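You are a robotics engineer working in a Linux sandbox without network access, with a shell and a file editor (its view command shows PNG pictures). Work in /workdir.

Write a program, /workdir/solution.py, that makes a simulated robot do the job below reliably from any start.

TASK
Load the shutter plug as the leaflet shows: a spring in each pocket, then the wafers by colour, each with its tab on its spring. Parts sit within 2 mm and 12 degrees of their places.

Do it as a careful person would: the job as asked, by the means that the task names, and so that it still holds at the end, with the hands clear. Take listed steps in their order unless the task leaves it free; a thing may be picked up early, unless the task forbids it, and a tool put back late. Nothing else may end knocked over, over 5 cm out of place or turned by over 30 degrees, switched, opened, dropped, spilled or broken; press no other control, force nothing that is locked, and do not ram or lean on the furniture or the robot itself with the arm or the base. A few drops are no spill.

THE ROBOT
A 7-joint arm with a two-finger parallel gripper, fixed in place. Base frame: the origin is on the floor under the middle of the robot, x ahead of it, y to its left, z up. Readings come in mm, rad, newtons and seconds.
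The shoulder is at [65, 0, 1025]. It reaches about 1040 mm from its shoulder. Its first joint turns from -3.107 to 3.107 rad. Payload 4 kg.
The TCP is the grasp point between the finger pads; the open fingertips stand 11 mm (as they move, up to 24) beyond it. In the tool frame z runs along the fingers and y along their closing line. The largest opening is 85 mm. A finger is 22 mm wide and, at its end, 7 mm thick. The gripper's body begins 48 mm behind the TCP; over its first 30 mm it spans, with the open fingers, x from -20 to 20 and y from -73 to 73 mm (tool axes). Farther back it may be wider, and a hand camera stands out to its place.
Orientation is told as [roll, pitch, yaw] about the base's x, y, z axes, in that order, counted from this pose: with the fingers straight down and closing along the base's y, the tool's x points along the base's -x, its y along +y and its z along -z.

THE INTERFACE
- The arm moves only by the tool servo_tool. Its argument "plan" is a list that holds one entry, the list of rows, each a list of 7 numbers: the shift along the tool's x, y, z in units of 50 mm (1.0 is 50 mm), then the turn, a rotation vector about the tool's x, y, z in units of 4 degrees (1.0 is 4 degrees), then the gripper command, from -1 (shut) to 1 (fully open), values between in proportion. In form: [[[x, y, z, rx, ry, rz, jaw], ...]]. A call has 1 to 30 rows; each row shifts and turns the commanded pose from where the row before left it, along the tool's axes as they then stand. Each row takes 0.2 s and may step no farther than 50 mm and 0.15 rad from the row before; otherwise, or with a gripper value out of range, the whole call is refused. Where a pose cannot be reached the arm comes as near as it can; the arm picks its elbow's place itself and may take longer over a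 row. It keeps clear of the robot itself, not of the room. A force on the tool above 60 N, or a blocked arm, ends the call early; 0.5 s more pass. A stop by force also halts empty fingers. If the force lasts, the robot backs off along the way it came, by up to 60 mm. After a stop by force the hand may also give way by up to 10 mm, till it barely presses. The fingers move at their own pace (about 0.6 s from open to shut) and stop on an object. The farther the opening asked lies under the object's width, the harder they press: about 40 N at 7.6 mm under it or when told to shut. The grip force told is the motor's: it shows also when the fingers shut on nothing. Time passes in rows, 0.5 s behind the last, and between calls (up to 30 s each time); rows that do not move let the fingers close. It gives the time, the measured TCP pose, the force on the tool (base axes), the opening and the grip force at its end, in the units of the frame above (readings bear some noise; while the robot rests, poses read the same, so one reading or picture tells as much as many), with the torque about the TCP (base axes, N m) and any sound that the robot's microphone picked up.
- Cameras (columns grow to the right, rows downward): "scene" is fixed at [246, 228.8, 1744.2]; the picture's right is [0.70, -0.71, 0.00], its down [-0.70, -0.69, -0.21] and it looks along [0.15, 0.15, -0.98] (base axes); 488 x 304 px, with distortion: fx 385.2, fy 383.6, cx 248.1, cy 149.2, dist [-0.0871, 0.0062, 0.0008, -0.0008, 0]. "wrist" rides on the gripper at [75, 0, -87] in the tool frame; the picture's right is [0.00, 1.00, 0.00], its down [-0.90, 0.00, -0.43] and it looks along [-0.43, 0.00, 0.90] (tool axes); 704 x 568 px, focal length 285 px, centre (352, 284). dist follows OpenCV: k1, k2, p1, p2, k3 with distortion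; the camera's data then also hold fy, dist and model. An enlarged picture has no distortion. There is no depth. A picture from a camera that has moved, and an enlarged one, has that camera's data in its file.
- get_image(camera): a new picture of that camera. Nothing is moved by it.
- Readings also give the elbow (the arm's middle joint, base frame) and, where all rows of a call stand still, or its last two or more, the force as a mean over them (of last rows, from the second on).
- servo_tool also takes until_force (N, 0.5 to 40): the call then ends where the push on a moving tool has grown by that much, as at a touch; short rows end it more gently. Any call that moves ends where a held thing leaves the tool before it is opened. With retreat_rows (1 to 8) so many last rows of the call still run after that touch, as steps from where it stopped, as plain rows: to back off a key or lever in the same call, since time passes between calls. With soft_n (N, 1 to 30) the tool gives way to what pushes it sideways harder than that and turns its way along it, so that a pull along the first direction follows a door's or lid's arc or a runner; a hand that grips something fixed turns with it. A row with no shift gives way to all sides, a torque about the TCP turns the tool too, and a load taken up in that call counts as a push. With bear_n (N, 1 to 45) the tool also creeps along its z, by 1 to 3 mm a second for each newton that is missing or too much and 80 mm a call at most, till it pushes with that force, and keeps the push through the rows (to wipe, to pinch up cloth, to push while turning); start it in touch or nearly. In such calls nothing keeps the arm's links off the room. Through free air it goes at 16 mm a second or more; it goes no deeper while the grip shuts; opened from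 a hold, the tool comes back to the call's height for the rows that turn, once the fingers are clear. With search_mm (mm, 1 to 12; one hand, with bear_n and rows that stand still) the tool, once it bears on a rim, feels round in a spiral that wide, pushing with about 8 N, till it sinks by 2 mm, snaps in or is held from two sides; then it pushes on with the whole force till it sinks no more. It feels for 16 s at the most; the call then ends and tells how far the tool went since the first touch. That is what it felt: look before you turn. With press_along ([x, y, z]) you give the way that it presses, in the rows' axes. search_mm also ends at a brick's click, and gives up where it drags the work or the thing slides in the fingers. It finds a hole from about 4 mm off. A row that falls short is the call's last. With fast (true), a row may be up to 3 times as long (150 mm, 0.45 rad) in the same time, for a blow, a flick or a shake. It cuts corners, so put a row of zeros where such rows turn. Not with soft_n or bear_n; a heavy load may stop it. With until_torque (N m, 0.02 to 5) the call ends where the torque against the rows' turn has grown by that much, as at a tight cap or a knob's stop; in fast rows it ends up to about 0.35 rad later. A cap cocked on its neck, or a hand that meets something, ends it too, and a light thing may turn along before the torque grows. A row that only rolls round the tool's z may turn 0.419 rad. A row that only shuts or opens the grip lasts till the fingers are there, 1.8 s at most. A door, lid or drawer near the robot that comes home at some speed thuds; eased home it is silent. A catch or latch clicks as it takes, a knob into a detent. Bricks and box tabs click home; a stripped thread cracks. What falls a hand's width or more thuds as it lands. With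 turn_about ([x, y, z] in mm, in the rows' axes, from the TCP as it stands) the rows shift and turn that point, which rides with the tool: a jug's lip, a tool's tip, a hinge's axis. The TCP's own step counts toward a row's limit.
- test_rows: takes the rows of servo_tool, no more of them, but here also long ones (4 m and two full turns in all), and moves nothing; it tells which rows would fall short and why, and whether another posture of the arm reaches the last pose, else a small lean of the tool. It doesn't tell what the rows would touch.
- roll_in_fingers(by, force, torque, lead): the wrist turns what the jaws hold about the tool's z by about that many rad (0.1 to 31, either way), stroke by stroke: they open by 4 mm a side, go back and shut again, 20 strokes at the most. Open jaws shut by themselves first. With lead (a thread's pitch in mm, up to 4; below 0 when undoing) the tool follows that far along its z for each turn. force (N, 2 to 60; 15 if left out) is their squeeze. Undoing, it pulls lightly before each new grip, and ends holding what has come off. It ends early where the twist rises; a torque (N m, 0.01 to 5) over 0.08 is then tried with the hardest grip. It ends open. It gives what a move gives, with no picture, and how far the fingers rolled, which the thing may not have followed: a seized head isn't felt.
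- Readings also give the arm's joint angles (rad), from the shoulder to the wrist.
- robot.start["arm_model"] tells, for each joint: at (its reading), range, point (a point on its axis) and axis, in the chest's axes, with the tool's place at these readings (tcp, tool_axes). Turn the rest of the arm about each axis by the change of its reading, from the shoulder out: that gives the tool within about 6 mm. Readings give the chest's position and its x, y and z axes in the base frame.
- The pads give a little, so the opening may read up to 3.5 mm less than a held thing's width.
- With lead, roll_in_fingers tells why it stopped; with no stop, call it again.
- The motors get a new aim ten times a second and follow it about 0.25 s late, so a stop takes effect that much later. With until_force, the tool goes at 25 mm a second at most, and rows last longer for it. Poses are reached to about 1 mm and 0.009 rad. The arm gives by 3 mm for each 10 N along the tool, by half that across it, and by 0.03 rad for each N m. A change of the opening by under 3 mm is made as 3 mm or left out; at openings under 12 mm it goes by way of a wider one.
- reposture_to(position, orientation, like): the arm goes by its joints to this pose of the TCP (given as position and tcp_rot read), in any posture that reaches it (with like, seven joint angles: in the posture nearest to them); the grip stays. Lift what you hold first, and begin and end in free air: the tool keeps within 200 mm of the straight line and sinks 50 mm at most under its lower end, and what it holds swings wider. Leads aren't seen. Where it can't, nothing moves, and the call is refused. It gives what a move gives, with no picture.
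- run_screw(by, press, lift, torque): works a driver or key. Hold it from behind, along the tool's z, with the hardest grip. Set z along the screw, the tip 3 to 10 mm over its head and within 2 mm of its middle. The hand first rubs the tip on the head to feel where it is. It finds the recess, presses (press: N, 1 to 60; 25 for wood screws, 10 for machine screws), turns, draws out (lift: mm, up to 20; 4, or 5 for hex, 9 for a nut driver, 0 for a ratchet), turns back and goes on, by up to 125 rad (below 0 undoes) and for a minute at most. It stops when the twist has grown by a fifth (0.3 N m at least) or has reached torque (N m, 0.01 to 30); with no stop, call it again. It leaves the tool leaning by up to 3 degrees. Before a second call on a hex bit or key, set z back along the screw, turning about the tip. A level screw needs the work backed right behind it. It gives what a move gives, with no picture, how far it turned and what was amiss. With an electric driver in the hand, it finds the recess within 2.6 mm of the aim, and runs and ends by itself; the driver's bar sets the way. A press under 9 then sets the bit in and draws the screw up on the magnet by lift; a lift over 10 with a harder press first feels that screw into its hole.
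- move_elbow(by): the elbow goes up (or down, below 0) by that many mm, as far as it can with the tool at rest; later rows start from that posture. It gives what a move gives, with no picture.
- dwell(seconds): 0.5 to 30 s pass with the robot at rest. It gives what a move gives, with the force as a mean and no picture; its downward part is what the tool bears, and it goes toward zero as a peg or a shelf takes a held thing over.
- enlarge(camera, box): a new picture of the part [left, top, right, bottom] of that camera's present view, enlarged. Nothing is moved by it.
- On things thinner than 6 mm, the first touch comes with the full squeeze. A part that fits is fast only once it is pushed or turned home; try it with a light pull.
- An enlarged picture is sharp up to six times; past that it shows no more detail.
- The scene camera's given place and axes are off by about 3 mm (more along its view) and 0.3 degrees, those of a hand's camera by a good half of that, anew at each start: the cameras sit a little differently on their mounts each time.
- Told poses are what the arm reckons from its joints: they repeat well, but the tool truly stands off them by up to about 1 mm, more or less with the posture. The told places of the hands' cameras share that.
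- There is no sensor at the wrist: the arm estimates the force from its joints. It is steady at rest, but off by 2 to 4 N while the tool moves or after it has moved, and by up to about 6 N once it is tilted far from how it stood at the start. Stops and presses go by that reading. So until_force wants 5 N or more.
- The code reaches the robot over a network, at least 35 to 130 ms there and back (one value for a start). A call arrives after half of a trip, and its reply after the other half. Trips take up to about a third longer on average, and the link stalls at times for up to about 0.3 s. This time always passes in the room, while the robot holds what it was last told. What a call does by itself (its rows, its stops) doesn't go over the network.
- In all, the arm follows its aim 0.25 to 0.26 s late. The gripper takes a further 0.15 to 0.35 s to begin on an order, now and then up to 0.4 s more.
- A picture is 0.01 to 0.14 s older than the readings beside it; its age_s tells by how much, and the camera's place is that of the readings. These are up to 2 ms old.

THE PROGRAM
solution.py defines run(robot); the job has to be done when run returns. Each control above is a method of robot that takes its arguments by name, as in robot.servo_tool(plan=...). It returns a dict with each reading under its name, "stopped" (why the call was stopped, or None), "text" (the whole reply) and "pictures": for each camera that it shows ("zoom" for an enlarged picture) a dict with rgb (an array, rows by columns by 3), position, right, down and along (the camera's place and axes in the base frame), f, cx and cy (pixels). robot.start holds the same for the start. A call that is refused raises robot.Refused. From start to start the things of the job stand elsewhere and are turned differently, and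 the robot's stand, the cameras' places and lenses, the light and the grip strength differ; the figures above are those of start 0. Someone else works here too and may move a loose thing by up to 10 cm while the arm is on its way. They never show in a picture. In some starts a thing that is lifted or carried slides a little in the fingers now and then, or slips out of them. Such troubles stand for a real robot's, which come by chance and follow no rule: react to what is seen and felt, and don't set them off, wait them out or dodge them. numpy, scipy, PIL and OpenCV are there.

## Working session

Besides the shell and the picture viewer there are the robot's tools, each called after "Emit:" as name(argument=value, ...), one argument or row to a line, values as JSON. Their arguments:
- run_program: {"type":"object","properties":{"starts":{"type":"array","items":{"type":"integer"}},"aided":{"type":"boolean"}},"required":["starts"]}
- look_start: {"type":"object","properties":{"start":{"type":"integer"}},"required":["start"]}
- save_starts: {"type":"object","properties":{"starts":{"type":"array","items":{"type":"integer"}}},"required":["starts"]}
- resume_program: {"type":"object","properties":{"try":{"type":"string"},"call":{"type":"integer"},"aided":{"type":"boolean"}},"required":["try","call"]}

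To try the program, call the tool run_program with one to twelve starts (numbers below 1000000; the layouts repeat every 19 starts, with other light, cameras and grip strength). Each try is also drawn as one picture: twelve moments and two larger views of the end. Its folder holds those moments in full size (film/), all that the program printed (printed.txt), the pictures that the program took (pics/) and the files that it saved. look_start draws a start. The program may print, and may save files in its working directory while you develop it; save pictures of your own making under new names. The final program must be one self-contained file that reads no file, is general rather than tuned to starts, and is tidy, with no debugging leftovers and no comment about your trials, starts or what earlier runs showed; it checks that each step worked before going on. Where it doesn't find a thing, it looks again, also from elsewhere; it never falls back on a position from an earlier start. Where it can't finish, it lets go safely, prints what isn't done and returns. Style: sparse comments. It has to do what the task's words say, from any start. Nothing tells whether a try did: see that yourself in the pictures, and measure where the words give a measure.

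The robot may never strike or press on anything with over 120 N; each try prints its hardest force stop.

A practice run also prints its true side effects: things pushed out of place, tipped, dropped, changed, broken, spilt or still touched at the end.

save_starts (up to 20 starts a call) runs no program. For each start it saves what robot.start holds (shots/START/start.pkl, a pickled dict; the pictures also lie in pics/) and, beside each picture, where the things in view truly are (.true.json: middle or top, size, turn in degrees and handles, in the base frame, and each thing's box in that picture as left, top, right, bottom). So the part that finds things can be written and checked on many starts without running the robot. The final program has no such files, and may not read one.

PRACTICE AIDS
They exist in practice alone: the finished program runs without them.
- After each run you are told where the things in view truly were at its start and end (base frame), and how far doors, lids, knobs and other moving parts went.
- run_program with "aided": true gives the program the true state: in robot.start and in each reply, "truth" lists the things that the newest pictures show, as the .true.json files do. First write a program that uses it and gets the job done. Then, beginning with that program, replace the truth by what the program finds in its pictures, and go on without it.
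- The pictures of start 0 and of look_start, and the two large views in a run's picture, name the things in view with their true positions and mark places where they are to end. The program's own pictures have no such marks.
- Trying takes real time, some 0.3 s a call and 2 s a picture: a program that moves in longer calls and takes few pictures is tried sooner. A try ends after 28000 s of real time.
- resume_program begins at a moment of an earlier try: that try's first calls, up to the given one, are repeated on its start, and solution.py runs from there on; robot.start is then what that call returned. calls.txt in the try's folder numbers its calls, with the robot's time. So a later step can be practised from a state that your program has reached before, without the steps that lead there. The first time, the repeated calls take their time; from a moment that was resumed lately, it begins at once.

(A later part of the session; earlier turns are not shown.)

```bash
cd /workdir && cat build.sh && wc -l src/*.py && cat src/a_head.py src/c_arm.py
```

```text
#!/bin/bash
cd /workdir
if [ "$1" = final ]; then cat src/a_head.py src/b_see.py src/c_arm.py src/d_job.py | grep -v '#D$' > solution.py
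else cat src/a_head.py src/b_see.py src/c_arm.py src/d_job.py $1 src/z_dev.py > solution.py; fi
python3 -m py_compile solution.py && wc -l solution.py
   166 src/a_head.py
   473 src/b_see.py
   235 src/c_arm.py
   955 src/d_job.py
    31 src/x_corner.py
    19 src/x_drop.py
    36 src/x_end.py
    55 src/x_foot.py
    30 src/x_grip.py
    25 src/x_lie.py
    14 src/x_loose.py
    13 src/x_press.py
    35 src/x_prop.py
    17 src/x_rack.py
    46 src/x_sq.py
    55 src/x_stand.py
    10 src/x_stick.py
     6 src/x_test.py
    27 src/z_dev.py
  2248 total
"""Loads the shutter plug: six springs into the pockets, then six wafers by colour."""
from itertools import product

import cv2
import numpy as np
from scipy.ndimage import distance_transform_edt, gaussian_filter1d, map_coordinates
from scipy.optimize import least_squares
from scipy.spatial import cKDTree
from scipy.spatial.transform import Rotation as Rot

FLIP = np.diag([-1.0, 1.0, -1.0])
UP = np.array([0.0, 0.0, 1.0])
CAM_AT = np.array([75.1, 0.0, -87.9])
CAM_AXES = np.array([[0, 1, 0], [-0.9025, 0, -0.4307], [-0.4307, 0, 0.9025]]).T
TIP = 24.0


def rz(deg):
    return Rot.from_euler('z', deg, degrees=True).as_matrix()


def down(yaw, lean=0.0):
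    return rz(yaw) @ FLIP @ Rot.from_euler('y', lean, degrees=True).as_matrix()


def wrap(deg):
    return (deg + 180) % 360 - 180


def unit(v):
    return v / np.linalg.norm(v, axis=-1, keepdims=True)


def blur(img, sigma):
    return cv2.GaussianBlur(img, (0, 0), sigma)


class View:
    """A picture with its camera's place."""

    def __init__(self, pic, at, axes):
        self.rgb = pic['rgb'].astype(np.float32)
        self.grey = self.rgb.mean(2)
        self.f = np.array([pic['f'], pic.get('fy', pic['f'])])
        self.c = np.array([pic['cx'], pic['cy']]) - 0.5
        self.at, self.axes = np.asarray(at, float), axes

    def px(self, points):
        q = (np.asarray(points) - self.at) @ self.axes
        return self.c + self.f * q[..., :2] / np.maximum(q[..., 2:], 1e-3)

    def ray(self, uv):
        return self.axes @ np.append((np.asarray(uv) - self.c) / self.f, 1.0)

    def lift(self, point, z):
        """The point at height z on the line of sight through the given one."""
        return self.at + (point - self.at) * (z - self.at[2]) / (point[2] - self.at[2])

    def sample(self, points, img=None):
        uv = self.px(points).astype(np.float32)
        return cv2.remap(self.rgb if img is None else img, uv[..., 0], uv[..., 1], cv2.INTER_LINEAR,
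                         borderMode=cv2.BORDER_REPLICATE)

    def inside(self, points, margin=0):
        uv = self.px(points)
        return ((uv >= margin) & (uv < np.array(self.grey.shape[::-1]) - 1 - margin)).all(-1)


def edge_offsets(img, uv, normal, span):
    """Where brightness rises most steeply along each normal, and how steeply."""
    t = np.arange(-span, span + 0.01, 0.5)
    line = uv[:, None] + normal[:, None] * t[None, :, None]
    side = normal[:, None, ::-1] * [-1, 1]
    profile = np.mean([map_coordinates(img, (line + k * side).T[::-1], order=1, mode='nearest').T
                       for k in (-2, -1, 0, 1, 2)], axis=0)
    rise = gaussian_filter1d(profile, 2, axis=1, order=1, mode='nearest') * 2
    k, i = np.clip(rise.argmax(1), 1, len(t) - 2), np.arange(len(uv))
    a, b, c = rise[i, k - 1], rise[i, k], rise[i, k + 1]
    return t[k] + 0.5 * np.clip(0.5 * (a - c) / np.minimum(a - 2 * b + c, -1e-9), -1, 1), b


def fit_edges(view, model, x, reach, stiff=0.0, light=None):
    """Fits model(x) -> (edge points, steps toward their bright side); x[:3] is a shift.

    Returns x and the share of the points that lie on an edge.
    """
    img = np.log((view.grey if light is None else light) + 12)

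    def shown(x):
        points, steps = model(x)
        uv = view.px(points)
        return uv, unit(view.px(points + 0.02 * steps) - uv)

    x = np.array(x, float)
    if reach:
        gy, gx = (np.clip(g, -0.04, 0.04) for g in np.gradient(blur(img, 2.5)))
        uv, normal = shown(x)
        shifts = np.mgrid[-reach:reach + 1:3, -reach:reach + 1:3].reshape(2, -1).T
        u, v = np.clip(uv.round().astype(int) + shifts[:, None], 0, np.array(img.shape[::-1]) - 1).T
        best = shifts[(gx[v, u].T @ normal[:, 0] + gy[v, u].T @ normal[:, 1]).argmax()]
        depth = (model(x)[0].mean(0) - view.at) @ view.axes[:, 2]
        x[:3] += view.axes[:, :2] @ (best / view.f) * depth
    start = x.copy()
    for span in (9, 5, 3):
        uv, normal = shown(x)
        off, rise = edge_offsets(img, uv, normal, span)
        seen = (rise > 0.015) & view.inside(model(x)[0], 3)
        if seen.sum() < 12:
            return x, 0.0
        goal = uv + normal * off[:, None]
        misfit = lambda x: ((view.px(model(x)[0]) - goal) * normal).sum(1)[seen]
        x = least_squares(lambda x: np.append(misfit(x), stiff * (x - start)), x, loss='cauchy', f_scale=0.7).x
    return x, float((abs(misfit(x)) < 1.2).sum() / len(seen))


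def find_mount(pic):
    """The hand camera's true place in the tool frame, from the side faces of the shut fingers."""
    rows = []
    for s in (-1, 1):
        rows += [(s * 5.7, z, -s, 0) for z in np.arange(-11, 6, 0.5)]
        rows += [(s * 5.7, z, s, 0) for z in np.arange(14, 20, 0.5)]
        rows += [(s * y, -13.35, 0, 1) for y in np.arange(1.6, 5.3, 0.2)]
        rows += [(s * y, 20.7, 0, 1) for y in np.arange(0.02, 0.5, 0.025)]
    rows = np.array(rows)
    points, steps = np.insert(rows[:, :2], 0, 11, axis=1), np.insert(rows[:, 2:], 0, 0, axis=1)
    model = lambda x: (points * [1, 1 + x[3] / 5.7, 1] + x[:3], steps)
    view = View(pic, CAM_AT, CAM_AXES)
    x, share = max((fit_edges(view, model, [-d / 2, 0, d, 0], 90) for d in range(-6, 7, 3)), key=lambda fit: fit[1])
    return CAM_AT - x[:3], share


PITCH, PLUG_R, POCKET_Y, AXIS_HEIGHT, SPRING_TOP = 6.5, 11.0, 7.8, 36.0, 10.2


def side_of(slot):
    return 1 if slot % 2 == 0 else -1


def slot_edges(slots, pockets):
    """Rims of these slots and pockets in the plug's frame: x from the blue end, y to the first pocket."""
    rows = []
    for slot in slots:
        x, s = (slot - 2.5) * PITCH, side_of(slot)
        for y in np.arange(-5.5, 5.3, 0.5):
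            rows.append((x - s * 1.3, s * y, -s, 0))
            if abs(y) > 3.9:
                rows.append((x + s * 1.3, s * y, s, 0))
        rows += [(x + d, -s * 6.05, 0, -s) for d in (-0.7, -0.35, 0, 0.35, 0.7)]
    for slot in pockets:
        x, s = (slot - 2.5) * PITCH, side_of(slot)
        for a in np.radians(np.arange(-130, 131, 10)):
            rows.append((x + 2.3 * np.sin(a), s * (POCKET_Y + 2.3 * np.cos(a)), np.sin(a), s * np.cos(a)))
    x, y, nx, ny = np.array(rows).T
    z = np.sqrt(PLUG_R ** 2 - y ** 2)
    return np.stack([x, y, z], 1), np.stack([nx, ny, -ny * y / z], 1)


def fit_plug(view, centre, yaw, reach, slots=range(6), pockets=range(6), level=False):
    """(centre, yaw, share of its rims that fit) of the plug; if level, its height and yaw are kept as given."""
    points, steps = slot_edges(slots, pockets)
    facing = (unit(points * [0, 1, 1]) * unit((view.at - centre) @ rz(yaw))).sum(1) > 0.3
    points, steps, start = points[facing], steps[facing], np.append(centre, yaw)
    pose = lambda x: np.append(x[:2], start[2:]) if level else x
    model = lambda x: (points @ rz(x[3]).T + x[:3], steps @ rz(x[3]).T)
    x, share = fit_edges(view, lambda x: model(pose(x)), start, reach)
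    return pose(x)[:3], pose(x)[3], share


SHOULDER, HAND, REACH = np.array([65.0, 0, 1025]), 309.5, 722.0
NEAREST, READY = 275.0, [380, 300, 1040]


def azimuth(point):
    return bearing(point - [60, 0, 0])


def bearing(direction):
    return np.degrees(np.arctan2(direction[1], direction[0]))


def stretch(p, R):
    """How far the wrist is from the shoulder, with the tool at this pose."""
    return np.linalg.norm(p - HAND * R[:, 2] - SHOULDER)


def within_reach(p, R, reach=REACH):
    """The place p, drawn in toward the robot as far as the arm needs."""
    wrist = p - HAND * R[:, 2] - SHOULDER
    excess = np.hypot(*wrist[:2]) - np.sqrt(reach ** 2 - wrist[2] ** 2)
    return p - max(excess, 0) * unit(wrist * [1, 1, 0])


def jaw_for(gap):
    return gap / 42.5 - 1


class Missed(Exception):
    """A step did not work; it may be tried again."""


class Arm:
    """Moves the tool, keeps track of the commanded pose and takes pictures."""

    def __init__(self, robot):
        self.robot, self.mount, self.jaw = robot, CAM_AT, 1.0
        self.read(robot.start, sync=True)
        self.wide = robot.get_image(camera='wrist')['pictures']['wrist']

    def read(self, reply, sync=False):
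        self.reply, self.gap = reply, reply['finger_gap']
        self.p = np.array(reply['position'], float)
        self.R = Rot.from_euler('xyz', reply['tcp_rot']).as_matrix() @ FLIP
        if sync or reply['stopped']:
            self.aim_p, self.aim_R = self.p.copy(), self.R.copy()

    def at(self, offset):
        return self.p + self.R @ np.asarray(offset, float)

    def yaw(self):
        return np.degrees(np.arctan2(-self.aim_R[0, 1], self.aim_R[1, 1]))

    def row(self, shift=(0, 0, 0), turn=(0, 0, 0)):
        shift, turn = np.round(shift, 1), np.round(turn, 1)
        self.aim_p = self.aim_p + self.aim_R @ shift
        self.aim_R = self.aim_R @ Rot.from_rotvec(turn, degrees=True).as_matrix()
        return [float(v) for v in (*(shift / 50), *(turn / 4), self.jaw)]

    def send(self, rows, hold=2):
        rows = rows + [self.row()] * hold
        for k in range(0, len(rows), 30):
            self.read(self.robot.servo_tool(plan=[rows[k:k + 30]]))
            if self.reply['stopped']:
                raise Missed(self.reply['stopped'])

    def path(self, p, yaw=None, lean=0.0):
        p0, R0 = self.aim_p, self.aim_R
        turn, tilt = 0.0, np.zeros(3)
        if yaw is not None:
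            # Turn the way round that keeps the last joint in its range.
            wrist = np.degrees(self.reply['joint angles'][6]) - 180 + azimuth(p0)
            now = wrist + wrap(self.yaw() - wrist)
            turn = azimuth(p) - 180 + wrap(yaw - azimuth(p) + 180) - now
            tilt = Rot.from_matrix(R0.T @ down(now, lean)).as_rotvec(degrees=True)
        count = int(np.ceil(max(1, np.linalg.norm(p - p0) / 45, np.hypot(turn, np.linalg.norm(tilt)) / 8)))
        rows = []
        for f in np.arange(1, count + 1) / count:
            R = rz(turn * f) @ R0 @ Rot.from_rotvec(tilt * f, degrees=True).as_matrix()
            rows.append(self.row(self.aim_R.T @ (p0 + (p - p0) * f - self.aim_p),
                                 Rot.from_matrix(self.aim_R.T @ R).as_rotvec(degrees=True)))
        return rows

    def go(self, p, yaw=None, lean=0.0, over=None):
        """Moves through free air: straight, or up, across at no less than the height over, and down."""
        p, rows = np.asarray(p, float), []
        if over is not None:
            top = max(over, min(p[2], over + 170))
            if top - self.aim_p[2] > 2:
                rows += self.path(within_reach(np.append(self.aim_p[:2], top), self.aim_R)) + [self.row()]
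            if top - p[2] > 2:
                above = within_reach(np.append(p[:2], top), down(yaw, lean))
                self.send(rows + self.path(above, yaw, lean))
                rows = []
                if self.astray():
                    self.send([], 5)
                if self.astray():
                    log('astray above', self.p, self.aim_p, self.reply['joint angles'], self.reply['contact_force'])  #D
                    self.read(self.reply, sync=True)
                    self.go(above, yaw, lean)
                yaw = None
        for _ in range(3):
            self.send(rows + self.path(p, yaw, lean), 2)
            rows = []
            if self.astray():
                self.send([], 5)
            pressing = np.linalg.norm(self.reply['contact_force']) > 10
            if self.astray(): log('astray', self.p, self.aim_p, self.reply['joint angles'], self.reply['contact_force'])  #D
            if self.astray(4 if pressing else 12):
                if pressing:
                    self.send(self.path(self.p))
                self.read(self.reply, sync=True)
                raise Missed('the arm did not get there')
            off = self.R.T @ (self.p - self.aim_p)
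            twist = Rot.from_matrix(self.aim_R.T @ self.R).as_rotvec()
            self.aim_p = self.aim_p + self.R @ (off - off.clip(-0.5, 0.5))
            self.aim_R = self.aim_R @ Rot.from_rotvec(twist - twist.clip(-0.0045, 0.0045)).as_matrix()
            if np.linalg.norm(self.p - p) < 1.6:
                break
        if np.linalg.norm(self.p - p) > 4:
            raise Missed('the arm did not get there')

    def astray(self, slack=4):
        twist = Rot.from_matrix(self.aim_R.T @ self.R).magnitude()
        return np.linalg.norm(self.p - self.aim_p) > slack or twist > 0.03

    def shift(self, x, y, z, step=3, hold=2):
        """A slow move by whole millimetres along the tool's axes; gives how far it fell short."""
        before, way = self.p, np.array([x, y, z], float)
        count = int(np.ceil(abs(way).max() / step))
        marks = np.round(way * np.arange(count + 1)[:, None] / count)
        self.send([self.row(d) for d in np.diff(marks, axis=0)], hold)
        return way - self.R.T @ (self.p - before)

    def align(self, offset, goal):
        """Brings a point of the tool to the goal, level with it to a tenth of a millimetre.

        The motors take whole millimetres, so the rest is made by a short rise with the tool tilted.
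        """
        before = self.p
        self.send([self.row((0.5, 0.5, 0.5))], 3)
        rows = [self.row(np.where(self.R.T @ (self.p - before) > 0.5, 0.2, -0.2))]
        for _ in range(3):
            miss = self.R.T @ (goal - self.at(offset))
            if not rows and abs(miss[:2]).max() < 0.25 and abs(miss[2]) < 0.75:
                break
            whole = np.round(miss)
            tilt = np.round(2 * np.degrees((miss - whole)[:2] / 10)) / 2
            turn = np.array([tilt[1], -tilt[0], 0])
            rows += [self.row((0, 0, -4)), self.row(turn=turn), self.row((0, 0, -10)), self.row(turn=-turn),
                     self.row(whole * [1, 1, 0]), self.row((0, 0, 10)), self.row((0, 0, 4 + whole[2]))]
            self.send(rows, 3)
            rows = []
        self.aim_p = self.p.copy()

    def lower(self, *steps):
        """Goes on along the fingers step by step; False as soon as something holds the tool up."""
        short = 0.0
        for step in steps:
            short += self.shift(0, 0, step)[2]
            log('lower', step, round(short, 1), self.p, self.reply['contact_force'])  #D
            if short > 1.3:
                return False
        return True

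    def touch(self, step, most, needed=True):
        """Goes on by equal steps, most mm at most, till something holds the tool up; it stays in light touch."""
        short, length = 0.0, np.linalg.norm(step)
        for _ in range(int(most / length)):
            short += self.shift(*step) @ step / length
            log('touch', round(short, 1), self.p, self.reply['contact_force'])  #D
            if short > 1.2:
                return self.send([self.row(-np.round(np.multiply(step, (short - 1.2) / length)))])
        if needed:
            raise Missed('nothing was touched')

    def touch_floor(self, step, offset, floor, slack=3):
        """Brings a point of the tool down on a floor of about known height; a touch that comes early is tried again."""
        self.touch(step, 12)
        if self.at(offset)[2] > floor + 1.2:
            self.touch(step, 12)
        if self.at(offset)[2] > floor + slack:
            raise Missed('something is in the way of the fingers')

    def stroke(self, way):
        """Draws what the tool bears on that far along the tool's x, lifts off and comes back."""
        self.shift(way, 0, 0, 1)
        self.shift(0, 0, -7, 4)
        self.shift(-way, 0, 0)

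    def rise(self, z):
        """Goes up toward this height, as far as the arm can."""
        self.send(self.path(within_reach(np.append(self.aim_p[:2], max(self.p[2], z)), self.aim_R, REACH + 10)), 4)
        self.read(self.reply, sync=self.astray())

    def unwind(self):
        """Brings the elbow back up if it has swung to the side."""
        if abs(self.reply['joint angles'][2]) > 0.7:
            self.rise(READY[2])
            if self.p[2] < READY[2] - 150:
                raise Missed('the arm does not rise')
            try:
                self.read(self.robot.reposture_to(position=READY, orientation=[0, 0, -1.57],
                                                  like=[0.75, 0.3, 0, 1.5, 0, 1.35, 0.8]), sync=True)
            except self.robot.Refused:
                pass

    def grip(self, gap):
        self.jaw = jaw_for(gap)
        self.send([], 6)

    def pinch(self, width):
        """Shuts the fingers in steps, from about this width on, till they squeeze lightly; False if they never do."""
        for gap in np.arange(max(width - 3.5, 7), 6.5, -3.5):
            self.grip(gap)
            if self.gap > gap + 1.2:
                return self.gap < width + 2
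        return False

    def look(self, point=None, width=118):
        """A picture from the hand camera; with a point, enlarged round it."""
        if point is None:
            pic = self.robot.get_image(camera='wrist')['pictures']['wrist']
        else:
            pic = self.zoom(self.R.T @ (point - self.p), width)
        return View(pic, self.at(self.mount), self.R @ CAM_AXES)

    def zoom(self, offset, width):
        size = np.array(self.wide['rgb'].shape[1::-1])
        box = np.round(width * size / size[0])
        corner = np.clip(np.round(View(self.wide, self.mount, CAM_AXES).px(offset) - box / 2), 0, size - box)
        reply = self.robot.enlarge(camera='wrist', box=[int(v) for v in (*corner, *(corner + box))])
        return reply['pictures']['zoom']
```

```bash
cd /workdir && cat src/d_job.py | head -520
```

```text
CODE = ('copper', 'brass', 'steel', 'steel', 'copper', 'brass')
SPRING_ORDER = (0, 2, 4, 1, 3, 5)
BENCH, HIGH_LOOK, TILE_LOOK, CLOSE_LOOK = 740.0, 390.0, 250.0, 190.0
WAFER_SEAT, WAFER_GRIP, OVERHANG, PLATE = 13.0, 9, 9.0, np.array([55, 31.5])
AJAR, LEAN, CORNER = 14.0, 68.2, np.array([-11.0, 0, TIP])
PAST_MIDDLE, LEAN_BACK = 1.3, -9.0
TILES = ((-100, 20), (-260, 20), (-260, -100), (-100, -100), (-100, -170), (60, -170), (60, -90), (-260, -170),
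         (60, 20), (-400, 20), (-400, -100), (-260, 130), (220, -90), (220, 20), (220, -170), (-100, 130), (60, 130),
         (220, 130), (380, -130), (380, 0))


def tiles_round(x, y):
    return sorted(TILES, key=lambda tile: np.hypot(tile[0] - x, tile[1] - y))


def lean_for(point):
    """How far the hand has to lean outward to reach a point on the bench."""
    for lean in (0, 10, 20):
        R = down(azimuth(point) + 180, lean)
        if stretch(point - R @ [-8, 0, TIP + 15], R) < REACH + 4:
            return lean
    return 30


class Unfinished(Exception):
    """The job cannot go on."""


class Job:
    def __init__(self, robot):
        self.robot, self.arm = robot, Arm(robot)
        self.bench, self.wood, self.rack, self.metals, self.askew = BENCH, None, None, {}, []
        self.empty, self.felt, self.open, self.seated, self.right = list(range(6)), set(), list(range(6)), set(), set()
        self.held, self.missed, self.misses, self.presses = np.array([0, 0, TIP + 4]), None, 0, 0
        self.chance = np.random.default_rng(0)
        self.search_for(glints, 10, TILES)

    def place(self, x, y, z):
        return self.plug + rz(self.yaw) @ [x, y, z]

    def move(self, point, offset, yaw, lean=0.0):
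        """Takes a point of the tool over everything on the bench to the given place."""
        leaning = lean or self.arm.R[2, 2] > -0.99
        self.arm.go(point - down(yaw, lean) @ offset, yaw, lean, self.bench + (130 if leaning else 100))

    def look_down(self, point, height, yaw, width=118, aside=(0, 0)):
        camera = np.append(point[:2], self.bench + height) + down(yaw)[:, :2] @ aside
        tool, out = camera - down(yaw) @ self.arm.mount, rz(self.yaw)[:, 1]
        tool += max(NEAREST - (tool - SHOULDER) @ out, 0) * out
        self.move(within_reach(tool, down(yaw)), np.zeros(3), yaw)
        return self.arm.look(point if width else None, width)

    def overview(self, x=0, y=70):
        tag('over')  #D
        view = self.look_down(self.place(x, y, 0), HIGH_LOOK, self.yaw - 90, None)
        return view, Map(view, self.place(0, 0, -AXIS_HEIGHT), self.yaw, (420, 260), 1.5)

    def hover(self, place):
        self.arm.go(within_reach(np.append(place[:2], READY[2]), FLIP), azimuth(place) - 180)

    def measure_mount(self, places):
        """Finds how the hand camera sits, over the first of these places where the shut fingers show clearly."""
        self.arm.jaw = -1.0
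        for k, place in enumerate(places):
            self.hover(place)
            mount, share = find_mount(self.arm.zoom([11, 0, 3], 118))
            log('mount', mount, share)  #D
            if share > 0.96 - 0.025 * k:
                self.arm.mount = mount
                return
        raise Missed('the fingers do not show clearly')

    def find_plug(self):
        arm = self.arm
        spots = cradle_spots(self.robot.get_image(camera='scene')['pictures']['scene'], BENCH)
        places = [spot + rz(azimuth(spot)) @ [x, y, 0] for spot in spots for x, y in ((40, 0), (90, 60), (90, -60))]
        places += [SHOULDER + rz(azimuth(arm.p) + turn) @ [600, 0, 0] for turn in (0, 35, 70, -35, -70)]
        arm.unwind()
        self.measure_mount(places)
        arm.grip(85)
        for place in places:
            self.hover(place)
            for ring in blue_spots(arm.look(), BENCH, place)[:6]:
                view = arm.look(ring)
                self.plug, self.yaw, share = fit_plug(view, *rough_plug(view, ring), 12)
                log('plug', self.plug, self.yaw, share)  #D
                if share > 0.6:
                    self.neutral = plug_grey(view, self.plug, self.yaw)
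                    return
        raise Unfinished('the plug was not found')

    def measure_plug(self, yaw, reach=45):
        """Fits the plug from close by, with the hand turned as it will work there."""
        fits = []
        self.move(self.place(0, 0, 40), [10, 0, TIP], yaw)
        for height in (36, 24):
            self.arm.go(self.place(0, 0, height) - self.arm.R @ [10, 0, TIP])
            tag('plug')  #D
            view = self.arm.look(self.place(0, 0, 10))
            fits.append(fit_plug(view, self.plug, self.yaw, reach, self.open))
            log('fit', fits[-1])  #D
        fits = [fit for fit in fits if fit[2] > 0.55]
        if not fits:
            raise Missed('the plug is not where it was')
        self.plug, self.yaw = np.mean([fit[0] for fit in fits], axis=0), np.mean([fit[1] for fit in fits])
        self.measured, self.bench = self.plug, self.plug[2] - AXIS_HEIGHT

    def plug_shift(self, view, x, ys, pockets):
        """How far the plug is off along and across its axis, by the best of the fits from these starts; its share."""
        plug, _, share = max((fit_plug(view, self.place(x, y, 0), self.yaw, 0, self.open, pockets, True) for y in ys),
                             key=lambda fit: fit[2])
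        return *(plug - self.plug) @ rz(self.yaw)[:, :2], share

    def follow_plug(self, view):
        """Corrects the plug's place from where the hand works; its cradle keeps it from moving far across."""
        x, y, share = self.plug_shift(view, 0, (0, -0.5, 0.5), self.open)
        log('follow', np.array([x, y, 0]), share)  #D
        across = (self.place(x, y, 0) - self.measured) @ rz(self.yaw)[:, 1]
        if share > 0.55:
            self.plug = self.place(x, y * (abs(across) < 1.1), 0)

    def get_bearings(self):
        self.find_plug()
        self.measure_plug(self.yaw)
        _, flat = self.overview()
        self.wood = Wood(flat.rgb[flat.away(self.place(0, -60, 0)) < 130], self.neutral)
        self.leaflet_room = room_map(flat, leaflet_area(flat, self.wood))
        self.front = front_edge(flat)
        self.cradle, self.ledge = self.plug.copy(), self.place(-PLATE[0], 0, 8 - AXIS_HEIGHT)
        log('front', self.front)  #D

    def on_bench(self, point):
        return (point - self.plug) @ rz(self.yaw)[:, 1] > self.front + 8 and self.leaflet_room(point)[0] > -4

    def can_work(self, point, yaw, spare=7):
        """Whether the hand, turned so, keeps clear of the leaflet and of the end of its last joint's range."""
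        return self.leaflet_room(point + 100 * down(yaw)[:, 0])[0] > -25 and abs(wrap(yaw - azimuth(point))) >= spare

    def search_for(self, sign, apart, tiles):
        """Begins the search for a new kind of part."""
        self.sign, self.apart, self.tiles, self.rounds = sign, apart, list(tiles), 0
        self.spots, self.awkward, self.dismissed = [], [], []

    def survey(self, point):
        """Notes the places round a point that may hold a part of the kind that is being loaded."""
        tag('tile')  #D
        view = self.look_down(point, TILE_LOOK, self.yaw - 90, 264)
        for spot in spots_in(view, self.bench, self.wood, self.sign, self.apart, 4 if self.rounds else 35):
            log('spot', (spot - self.plug) @ rz(self.yaw))  #D
            known = any(np.linalg.norm((spot - other)[:2]) < 10 for other in self.spots + self.awkward + self.dismissed)
            if not known and self.on_bench(spot) and not self.on_cradle(view.lift(spot, self.plug[2] + 8)):
                self.spots.append(spot)

    def survey_on(self, what):
        """Surveys the next part of the bench; when all were seen it begins anew, elsewhere and up to the leaflet."""
        if self.tiles:
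            point = self.place(*self.tiles.pop(0), -AXIS_HEIGHT)
            if self.leaflet_room(point)[0] > -60:
                self.survey(point)
            return
        self.rounds += 1
        if self.rounds > 3:
            raise Unfinished(f'no {what} was found')
        self.tiles = [(x + 30 * self.rounds, y - 20 * self.rounds) for x, y in TILES]
        self.dismissed, self.rack = [], None

    def on_cradle(self, points):
        return (abs((points - self.place(6.5, 0, 0)) @ rz(self.yaw)[:, :2]) < [35.5, 18]).all(-1)

    def sight_spring(self, spot):
        """Finds a spring from above: (view, point, yaw, floor), or None."""
        self.arm.jaw = jaw_for(AJAR)
        floor = np.append(spot[:2], self.bench)
        tag('sight')  #D
        view = self.look_down(floor, CLOSE_LOOK, self.yaw - 90)
        found = spring_at(view, floor, 11, self.wood)
        if found is None:
            return None
        point, yaw = found
        if self.wood.other(Map(view, point, 0, 12, 0.4)).mean() > 0.45:
            tag('sight2')  #D
            aside = self.look_down(point, CLOSE_LOOK, self.yaw - 90, aside=(0, 35))
            again = spring_at(aside, np.append(point[:2], self.bench), 11, self.wood)
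            if again:
                rise = height_of(view, point, aside, again[0]) - point[2]
                log('rise', rise)  #D
                if 4 < rise < 45:
                    return view, view.lift(point, point[2] + rise), yaw, self.bench + rise
        return view, point, yaw, self.bench

    def best_grip(self, view, point, floor, grips):
        """(room, grip) of the roomiest of these grips: (yaw, the part's x in the tool, half the hand's width)."""
        flat = Map(view, np.append(point[:2], floor), 0, 40, 0.25)
        things = self.on_cradle(flat.points)
        if floor == self.bench:
            things |= flat.wider_than(self.wood.other(flat), 6)
        for spot in self.spots + self.awkward:
            things |= (flat.away(spot) < 4) & (np.linalg.norm((spot - point)[:2]) > 7)
        room = room_map(flat, things & (flat.away(point) > 3))
        rated = []
        for yaw, x, half in grips:
            hand = np.array([(u - x, v, 0) for u in range(-11, 12, 2) for v in np.linspace(-half, half, 15)])
            clear, tool = min(room(point + hand @ down(yaw).T).min(), 4), point - x * down(yaw)[:, 0]
            merit = clear - 0.004 * abs(wrap(yaw - self.yaw)) - 0.02 * abs(x) + 0.4 * half
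            if self.can_work(tool, yaw, 0):
                rated.append((merit + self.can_work(tool, yaw), clear, (yaw, x, half)))
        if not rated:
            raise Missed('the leaflet is in the way')
        return max(rated)[1:]

    def free_place(self):
        """A clear place on the bench, and a yaw at which the hand can lean over there."""
        _, flat = self.overview(0, -20)
        large = flat.wider_than(self.wood.other(flat), 8)
        things = large | (self.wood.metal(flat) > 0.8)
        for spot in self.spots + self.awkward:
            things |= flat.away(spot) < 4
        room = room_map(flat, things | ~flat.seen)
        knuckle_room = room_map(flat, large & ((flat.points - self.plug) @ rz(self.yaw)[:, 1] > self.front + 5))
        hand = np.array([(u, v, 0) for u in range(-170, 21, 10) for v in (-20, 0, 20)])
        knuckles = np.array([(u, v, 0) for u in range(-110, -59, 10) for v in (-32, 32)])
        places = [(self.place(x, y, -AXIS_HEIGHT), self.yaw + turn) for x in range(-160, 161, 20)
                  for y in np.arange(min(self.front + 45, -70), -50, 10) for turn in (0, 180)]

        def merit(place):
            point, level, R = place[0], down(place[1]), down(place[1], LEAN)
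            x, y, _ = (point - self.plug) @ rz(self.yaw)
            clear = min(room(point + hand @ level.T).min(), knuckle_room(point + knuckles @ level.T).min(), 30)
            return (clear + 0.2 * min(y - self.front, 75) - 0.03 * np.hypot(x, y + 90)
                    - 10 * max(stretch(point - R @ CORNER, R) - REACH + 5, 0))

        return max(places, key=merit)

    def check_hold(self, width, slack=0.8):
        if abs(self.arm.gap - width) > slack:
            raise Missed('the fingers do not hold the part')

    def take_standing(self, view, top, floor, lean=0.0):
        """Takes up a standing spring by its top; gives its foot's place in the tool."""
        arm, foot = self.arm, top - SPRING_TOP * UP
        yaws = azimuth(top) + np.arange(165, 196, 3) if lean else self.yaw + np.arange(0, 360, 3)
        room, (yaw, _, _) = self.best_grip(view, top, floor, [(yaw, 7.5, 15) for yaw in yaws])
        log('grip', room, yaw, lean)  #D
        back = 4 if room < 2.5 else 0
        offset = np.array([np.clip(8.5 - room, 7.5, 9.3) + back, 0, TIP + 6.5 - SPRING_TOP])
        up = -down(yaw, lean)[:, 2]
        self.move(top + 20 * up, offset, yaw, lean)
        arm.align(offset, top + 16 * up)
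        if not arm.lower(6, 10):
            raise Missed('something is in the way of the fingers')
        if back:
            arm.shift(back, 0, 0)
        held = self.held = arm.R.T @ (foot - arm.p) * [1, 0, 1]
        arm.grip(0)
        log('held', held, arm.gap)  #D
        self.check_hold(4.0)
        arm.shift(0, 0, -15, 5, 0)
        return held

    def set_down(self, place, held, yaw, lean=0.0, over=True):
        """Sets what is held on the bench, with the tool's point held at that place, and lets go."""
        arm, R = self.arm, down(yaw, lean)
        if over:
            self.move(place + 35 * UP, held, yaw, lean * (lean < 40))
        arm.go(place + 25 * UP - R @ held, yaw, lean)
        arm.go(place + 6 * UP - R @ held)
        tag('down'); arm.look(arm.at(held), 160)  #D
        arm.touch(np.round(-2.2 * R[2]), 30)
        log('set down', arm.at(held) - place)  #D
        if lean > 40:
            arm.shift(2, 0, -1)
            arm.grip(arm.gap - 1.5)
            arm.grip(arm.gap + 1.6)
        arm.grip(arm.gap + 10)
        arm.shift(0, 0, -25, 5)

    def lay_out(self, view, middle, yaw, floor, size, place, heading):
        """Moves a lying part of size (length, width) to a place, with its length along the hand's heading."""
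        arm = self.arm
        grips = [(yaw + 90 * k, x * (size[k % 2] / 2 + 9), size[1 - k % 2] / 2 + 17)
                 for k in range(4) for x in (0, 0.4, -0.4, 0.75, -0.75)]
        room, (turn, x, half) = self.best_grip(view, middle, floor, grips)
        log('flat grip', room, turn - yaw, x, half)  #D
        width = 2 * half - 34
        held = self.held = np.array([x + np.sign(x) * np.clip(0.3 - room, 0, 1.6), 0, TIP])
        arm.jaw = jaw_for(max(width + 8, AJAR))
        under = np.append(middle[:2], floor)
        self.move(under + 18 * UP, held, turn)
        arm.align(held, under + 12 * UP)
        if not arm.lower(7):
            raise Missed('something is in the way of the fingers')
        arm.touch_floor((0, 0, 2), held, floor, 3 if floor == self.bench else 5)
        tag('flat'); arm.look(arm.at(held), 160)  #D
        arm.grip(max(width - 5, 0))
        log('flat held', arm.gap, arm.at(held) - under)  #D
        self.check_hold(width, 1.8)
        arm.shift(0, 0, -10, 3, 0)
        self.set_down(place, held, heading + turn - yaw)

    def take_by_corner(self, point, heading, width):
        """Grips a lying part with the hand leaning far over, the fingers' lower corners at a point of the bench."""
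        arm = self.arm
        arm.jaw = jaw_for(max(width + 8, AJAR))
        self.move(point + 25 * UP, CORNER, heading, LEAN)
        arm.align(CORNER, point + 12 * UP)
        arm.shift(-8, 0, 3)
        tag('corner'); arm.look(point, 118)  #D
        arm.touch_floor((-2, 0, 1), CORNER, self.bench)
        log('corner', (arm.at(CORNER) - point) @ down(heading))  #D
        tag('corner'); arm.look(point, 118)  #D
        arm.grip(max(width - 5, 0))
        tag('corner'); arm.look(point, 118)  #D
        log('corner held', arm.gap)  #D
        self.check_hold(width, 1.8)
        arm.shift(25, 0, -10, 4)

    def set_right(self, spot):
        """Stands a lying, raised or far spring on a clear part of the bench."""
        self.arm.unwind()
        place, heading = self.free_place()
        log('free', (place - self.plug) @ rz(self.yaw), heading)  #D
        found = self.sight_spring(spot)
        if found is None:
            return
        view, point, yaw, floor = found
        if yaw is None:
            lean = lean_for(point)
            self.set_down(place, self.take_standing(view, point, floor, lean), heading, lean)
        else:
            self.lay_out(view, point, yaw, floor, (11, 4), place, heading)
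        self.spots.insert(0, place)
        self.arm.unwind()
        found = yaw is not None and self.sight_spring(place)
        if not found or found[2] is None:
            return
        heading += (found[2] - heading + 90) % 180 - 90
        middle, R = np.append(found[1][:2], self.bench), down(heading, LEAN)
        # The pads have to cover the spring's middle, or they squeeze it out.
        self.take_by_corner(middle + PAST_MIDDLE * down(heading)[:, 0], heading, 4)
        foot = CORNER + R.T @ ((5.5 - PAST_MIDDLE) * down(heading)[:, 0] + 2 * UP)
        self.set_down(place, foot, heading, LEAN_BACK, False)

    def fetch_spring(self, wanted):
        """Takes up a spring; those that stand on the bench within easy reach come first."""
        while True:
            if self.spots:
                spot = self.spots.pop(0)
                found = self.sight_spring(spot)
                if found:
                    view, point, yaw, floor = found
                    if yaw is None and floor == self.bench and not lean_for(point):
                        return self.take_standing(view, point, floor)
                    if all(np.linalg.norm(point - other) > 4 for other in self.awkward):
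                        self.awkward.append(point)
            elif self.awkward and (len(self.awkward) >= wanted or not self.tiles):
                self.set_right(self.awkward.pop(0))
            else:
                self.survey_on('further spring')

    def seat_spring(self, slot, held):
        """Lowers the spring just outside its pocket, draws it in against the pocket's wall and lets it down."""
        arm, side = self.arm, side_of(slot)
        goal = lambda: self.place((slot - 2.5) * PITCH, side * (POCKET_Y + 1.4), 13.9)
        self.move(goal() + 14 * UP, held, self.yaw)
        self.check_hold(4.0)
        tag('held')  #D
        self.follow_plug(arm.look(self.place(0, 0, 10), 130))
        for along in (0, 0.6, -0.6, 1.2, -1.2):
            arm.align(held + [along, 0, 0], goal())
            log('slot', slot, along, (arm.at(held) - self.plug) @ rz(self.yaw))  #D
            if arm.lower(6):
                arm.shift(0, -2 * side, 0)
                log('drawn', (arm.at(held) - self.plug) @ rz(self.yaw))  #D
                if side * (arm.at(held) - self.plug) @ rz(self.yaw)[:, 1] > POCKET_Y - 0.1:
                    arm.shift(0, -side, 0)
                if arm.lower(3) or arm.at(held)[2] < self.plug[2] + 5.8:
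                    log('release', (arm.at(held) - self.plug) @ rz(self.yaw), arm.reply['contact_force'])  #D
                    arm.grip(AJAR)
                    arm.shift(0, 0, -20, 5, 0)
                    return
            log('blocked at', (arm.at(held) - self.plug) @ rz(self.yaw))  #D
            tag('sblock'); arm.look(self.place(0, 0, 10), 130)  #D
            arm.shift(0, 0, -round(goal()[2] - arm.at(held)[2] + 2))
            self.check_hold(4.0)
        raise Missed('the spring does not go into its pocket')

    def inspect(self, yaw):
        """Looks straight down on the plug, which may have slid in its cradle; gives the picture and its place there."""
        self.arm.jaw = jaw_for(AJAR)
        for width in (160, 264, 160):
            view = self.look_down(self.place(-3, 0, 9), CLOSE_LOOK, yaw, width)
            slid = slid_by(view, self.plug, self.yaw)
            if slid is None:
                continue
            x, y, share = self.plug_shift(view, slid, np.arange(-3, 3.1, 0.6), range(6))
            log('slid', slid, np.array([x, y, 0]), share)  #D
            if share < 0.25 and abs(slid) > 2:
                continue
            plug = self.place(x, y, 0) if share > 0.4 else self.place(slid, 0, 0)
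            self.plug = self.place(slid * (abs(slid) > 0.7), 0, 0)
            if width == 160:
                return view, plug
        raise Missed('the plug is not seen clearly')

    def reseat_spring(self, slot):
        """Feels for a spring that stands out of its pocket and, if there is one, puts it in anew."""
        arm, offset = self.arm, np.array([7.5, 0, TIP])
        mouth = self.place((slot - 2.5) * PITCH, side_of(slot) * POCKET_Y, PLUG_R + 0.7)
        arm.jaw = jaw_for(AJAR)
        self.move(mouth + 16 * UP, offset, self.yaw)
        arm.align(offset, mouth + 12 * UP)
        arm.lower(6, 3, 3)
        self.held = offset + [0, 0, 7]
        arm.grip(0)
        arm.shift(0, 0, -15, 5, 0)
        log('perched', slot, arm.gap)  #D
        if arm.gap > 2:
            self.seat_spring(slot, self.held)
        else:
            self.felt.add(slot)

    def clear_spring(self, view, ignore):
        """Takes away a spring that lies on the plug or its cradle; False if there is none."""
        arm = self.arm
        middle, yaw, score = coil_at(view, self.place(3, 0, 4), 36, self.wood, ignore)
        log('stray', (middle - self.plug) @ rz(self.yaw), yaw, score)  #D
        if score < 0.06 or not self.on_cradle(middle):
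            return False
        line = np.linspace(-5.5, 5.5, 12)[:, None] * rz(yaw)[:, 0]
        floors = self.cradle_height(middle + line)
        line += view.lift(middle, self.bench + np.median(floors) + 2)
        line[:, 2] += (floors - np.median(floors)).clip(0)
        body = (line[:, None] + 2 * np.vstack([rz(yaw).T[1:], -rz(yaw).T[1:]])).reshape(-1, 3)
        things = Map(view, middle, 0, 45, 1.0).points.reshape(-1, 3)
        things[:, 2] = self.bench + self.cradle_height(things)
        grips = []
        for turn, x in product(range(0, 360, 90), range(-12, 13)):
            depth, tips, width = self.grip_from_above(things, body, yaw + turn, x, True)
            merit = min(depth, 4) - abs(x) / 8 - width / 5 + self.chance.uniform(0, 0.2 * self.misses)
            grips.append((merit, tips, width, yaw + turn))
        _, tips, width, yaw = max(grips, key=lambda grip: grip[0])
        log('stray grip', _, (tips - self.plug) @ rz(self.yaw), width, yaw)  #D
        place, heading = self.free_place()
        self.reach_round(body, tips, width, yaw)
        arm.grip(max(width - 5, 0))
        log('stray held', arm.gap)  #D
        self.check_hold(width, 1.8)
        arm.shift(0, 0, -15, 3, 0)
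        self.set_down(place, self.held, heading)
        self.spots.insert(0, place)
        return True

    def next_spring(self):
        """Loads one more spring; False when all are in."""
        tag('check')  #D
        view, plug = self.inspect(self.yaw)
        states = pocket_states(view, plug, self.yaw, self.open)
        empty = self.empty = [slot for slot in SPRING_ORDER if states.get(slot) == 'empty']
        perched = [slot for slot in SPRING_ORDER if states.get(slot) == 'perched' and slot not in self.felt]
        if not perched and not empty:
            return False
        loaded = [(slot, POCKET_Y, 7.5) for slot in range(6) if states.get(slot, 'filled') == 'filled']
        loaded += [(slot, y, 12) for slot in self.seated for y in (-4, 0, 4)]
        loaded = [plug + rz(self.yaw) @ [(slot - 2.5) * PITCH, side_of(slot) * y, z] for slot, y, z in loaded]
        if self.clear_spring(view, loaded):
            return True
        if perched:
            self.reseat_spring(perched[0])
        else:
            self.felt.discard(empty[0])
            self.seat_spring(empty[0], self.fetch_spring(len(empty)))
        return True

    def repeat(self, step):
        """Repeats a step till it finds nothing left to do."""
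        self.misses = 0
        while self.misses < 30 and self.arm.reply['t'] < 6000:
            try:
                if self.missed is not None:
                    self.recover()
                if not step():
                    return
            except (Missed, ValueError, self.robot.Refused) as miss:
                print('Trying again:', miss)
                if not isinstance(miss, Missed): traceback.print_exc(file=sys.stdout)  #D
                log('MISSED', miss, self.arm.p, self.arm.gap, self.arm.reply['joint angles'])  #D
                self.misses += 1
                if self.missed is None:
                    self.missed = self.arm.p
        raise Unfinished('too many attempts failed')

    def let_go(self):
        """Backs off and puts down what is still held."""
        arm = self.arm
        arm.read(arm.reply, sync=True)
        arm.rise(arm.p[2] + 25)
        tag('missed'); arm.look(arm.at([5, 0, 35]), 200)  #D
        if arm.gap > 1 and arm.reply['grasp_force'] > 5:
            arm.unwind()
            self.missed, heading = self.free_place()
            self.set_down(self.missed, self.held, heading)

    def recover(self):
        """Frees the hand after a miss and looks for what may have fallen there."""
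        self.let_go()
        self.arm.unwind()
        self.dismissed, self.rack = [], None
        if self.wood:
            self.survey(self.missed)
            self.spots.sort(key=lambda spot: np.linalg.norm((spot - self.missed)[:2]))
        self.missed = None

    def find_rack(self):
        self.arm.jaw, self.metals = 1.0, {}
        for x, y in ((80, 40), (120, 130), (80, -60), (-120, 40)):
            view, _ = self.overview(x, y)
            self.rack = find_rack(view, self.place(80, -40, RACK_HEIGHT - AXIS_HEIGHT), self.wood)
            log('rack', self.rack)  #D
```

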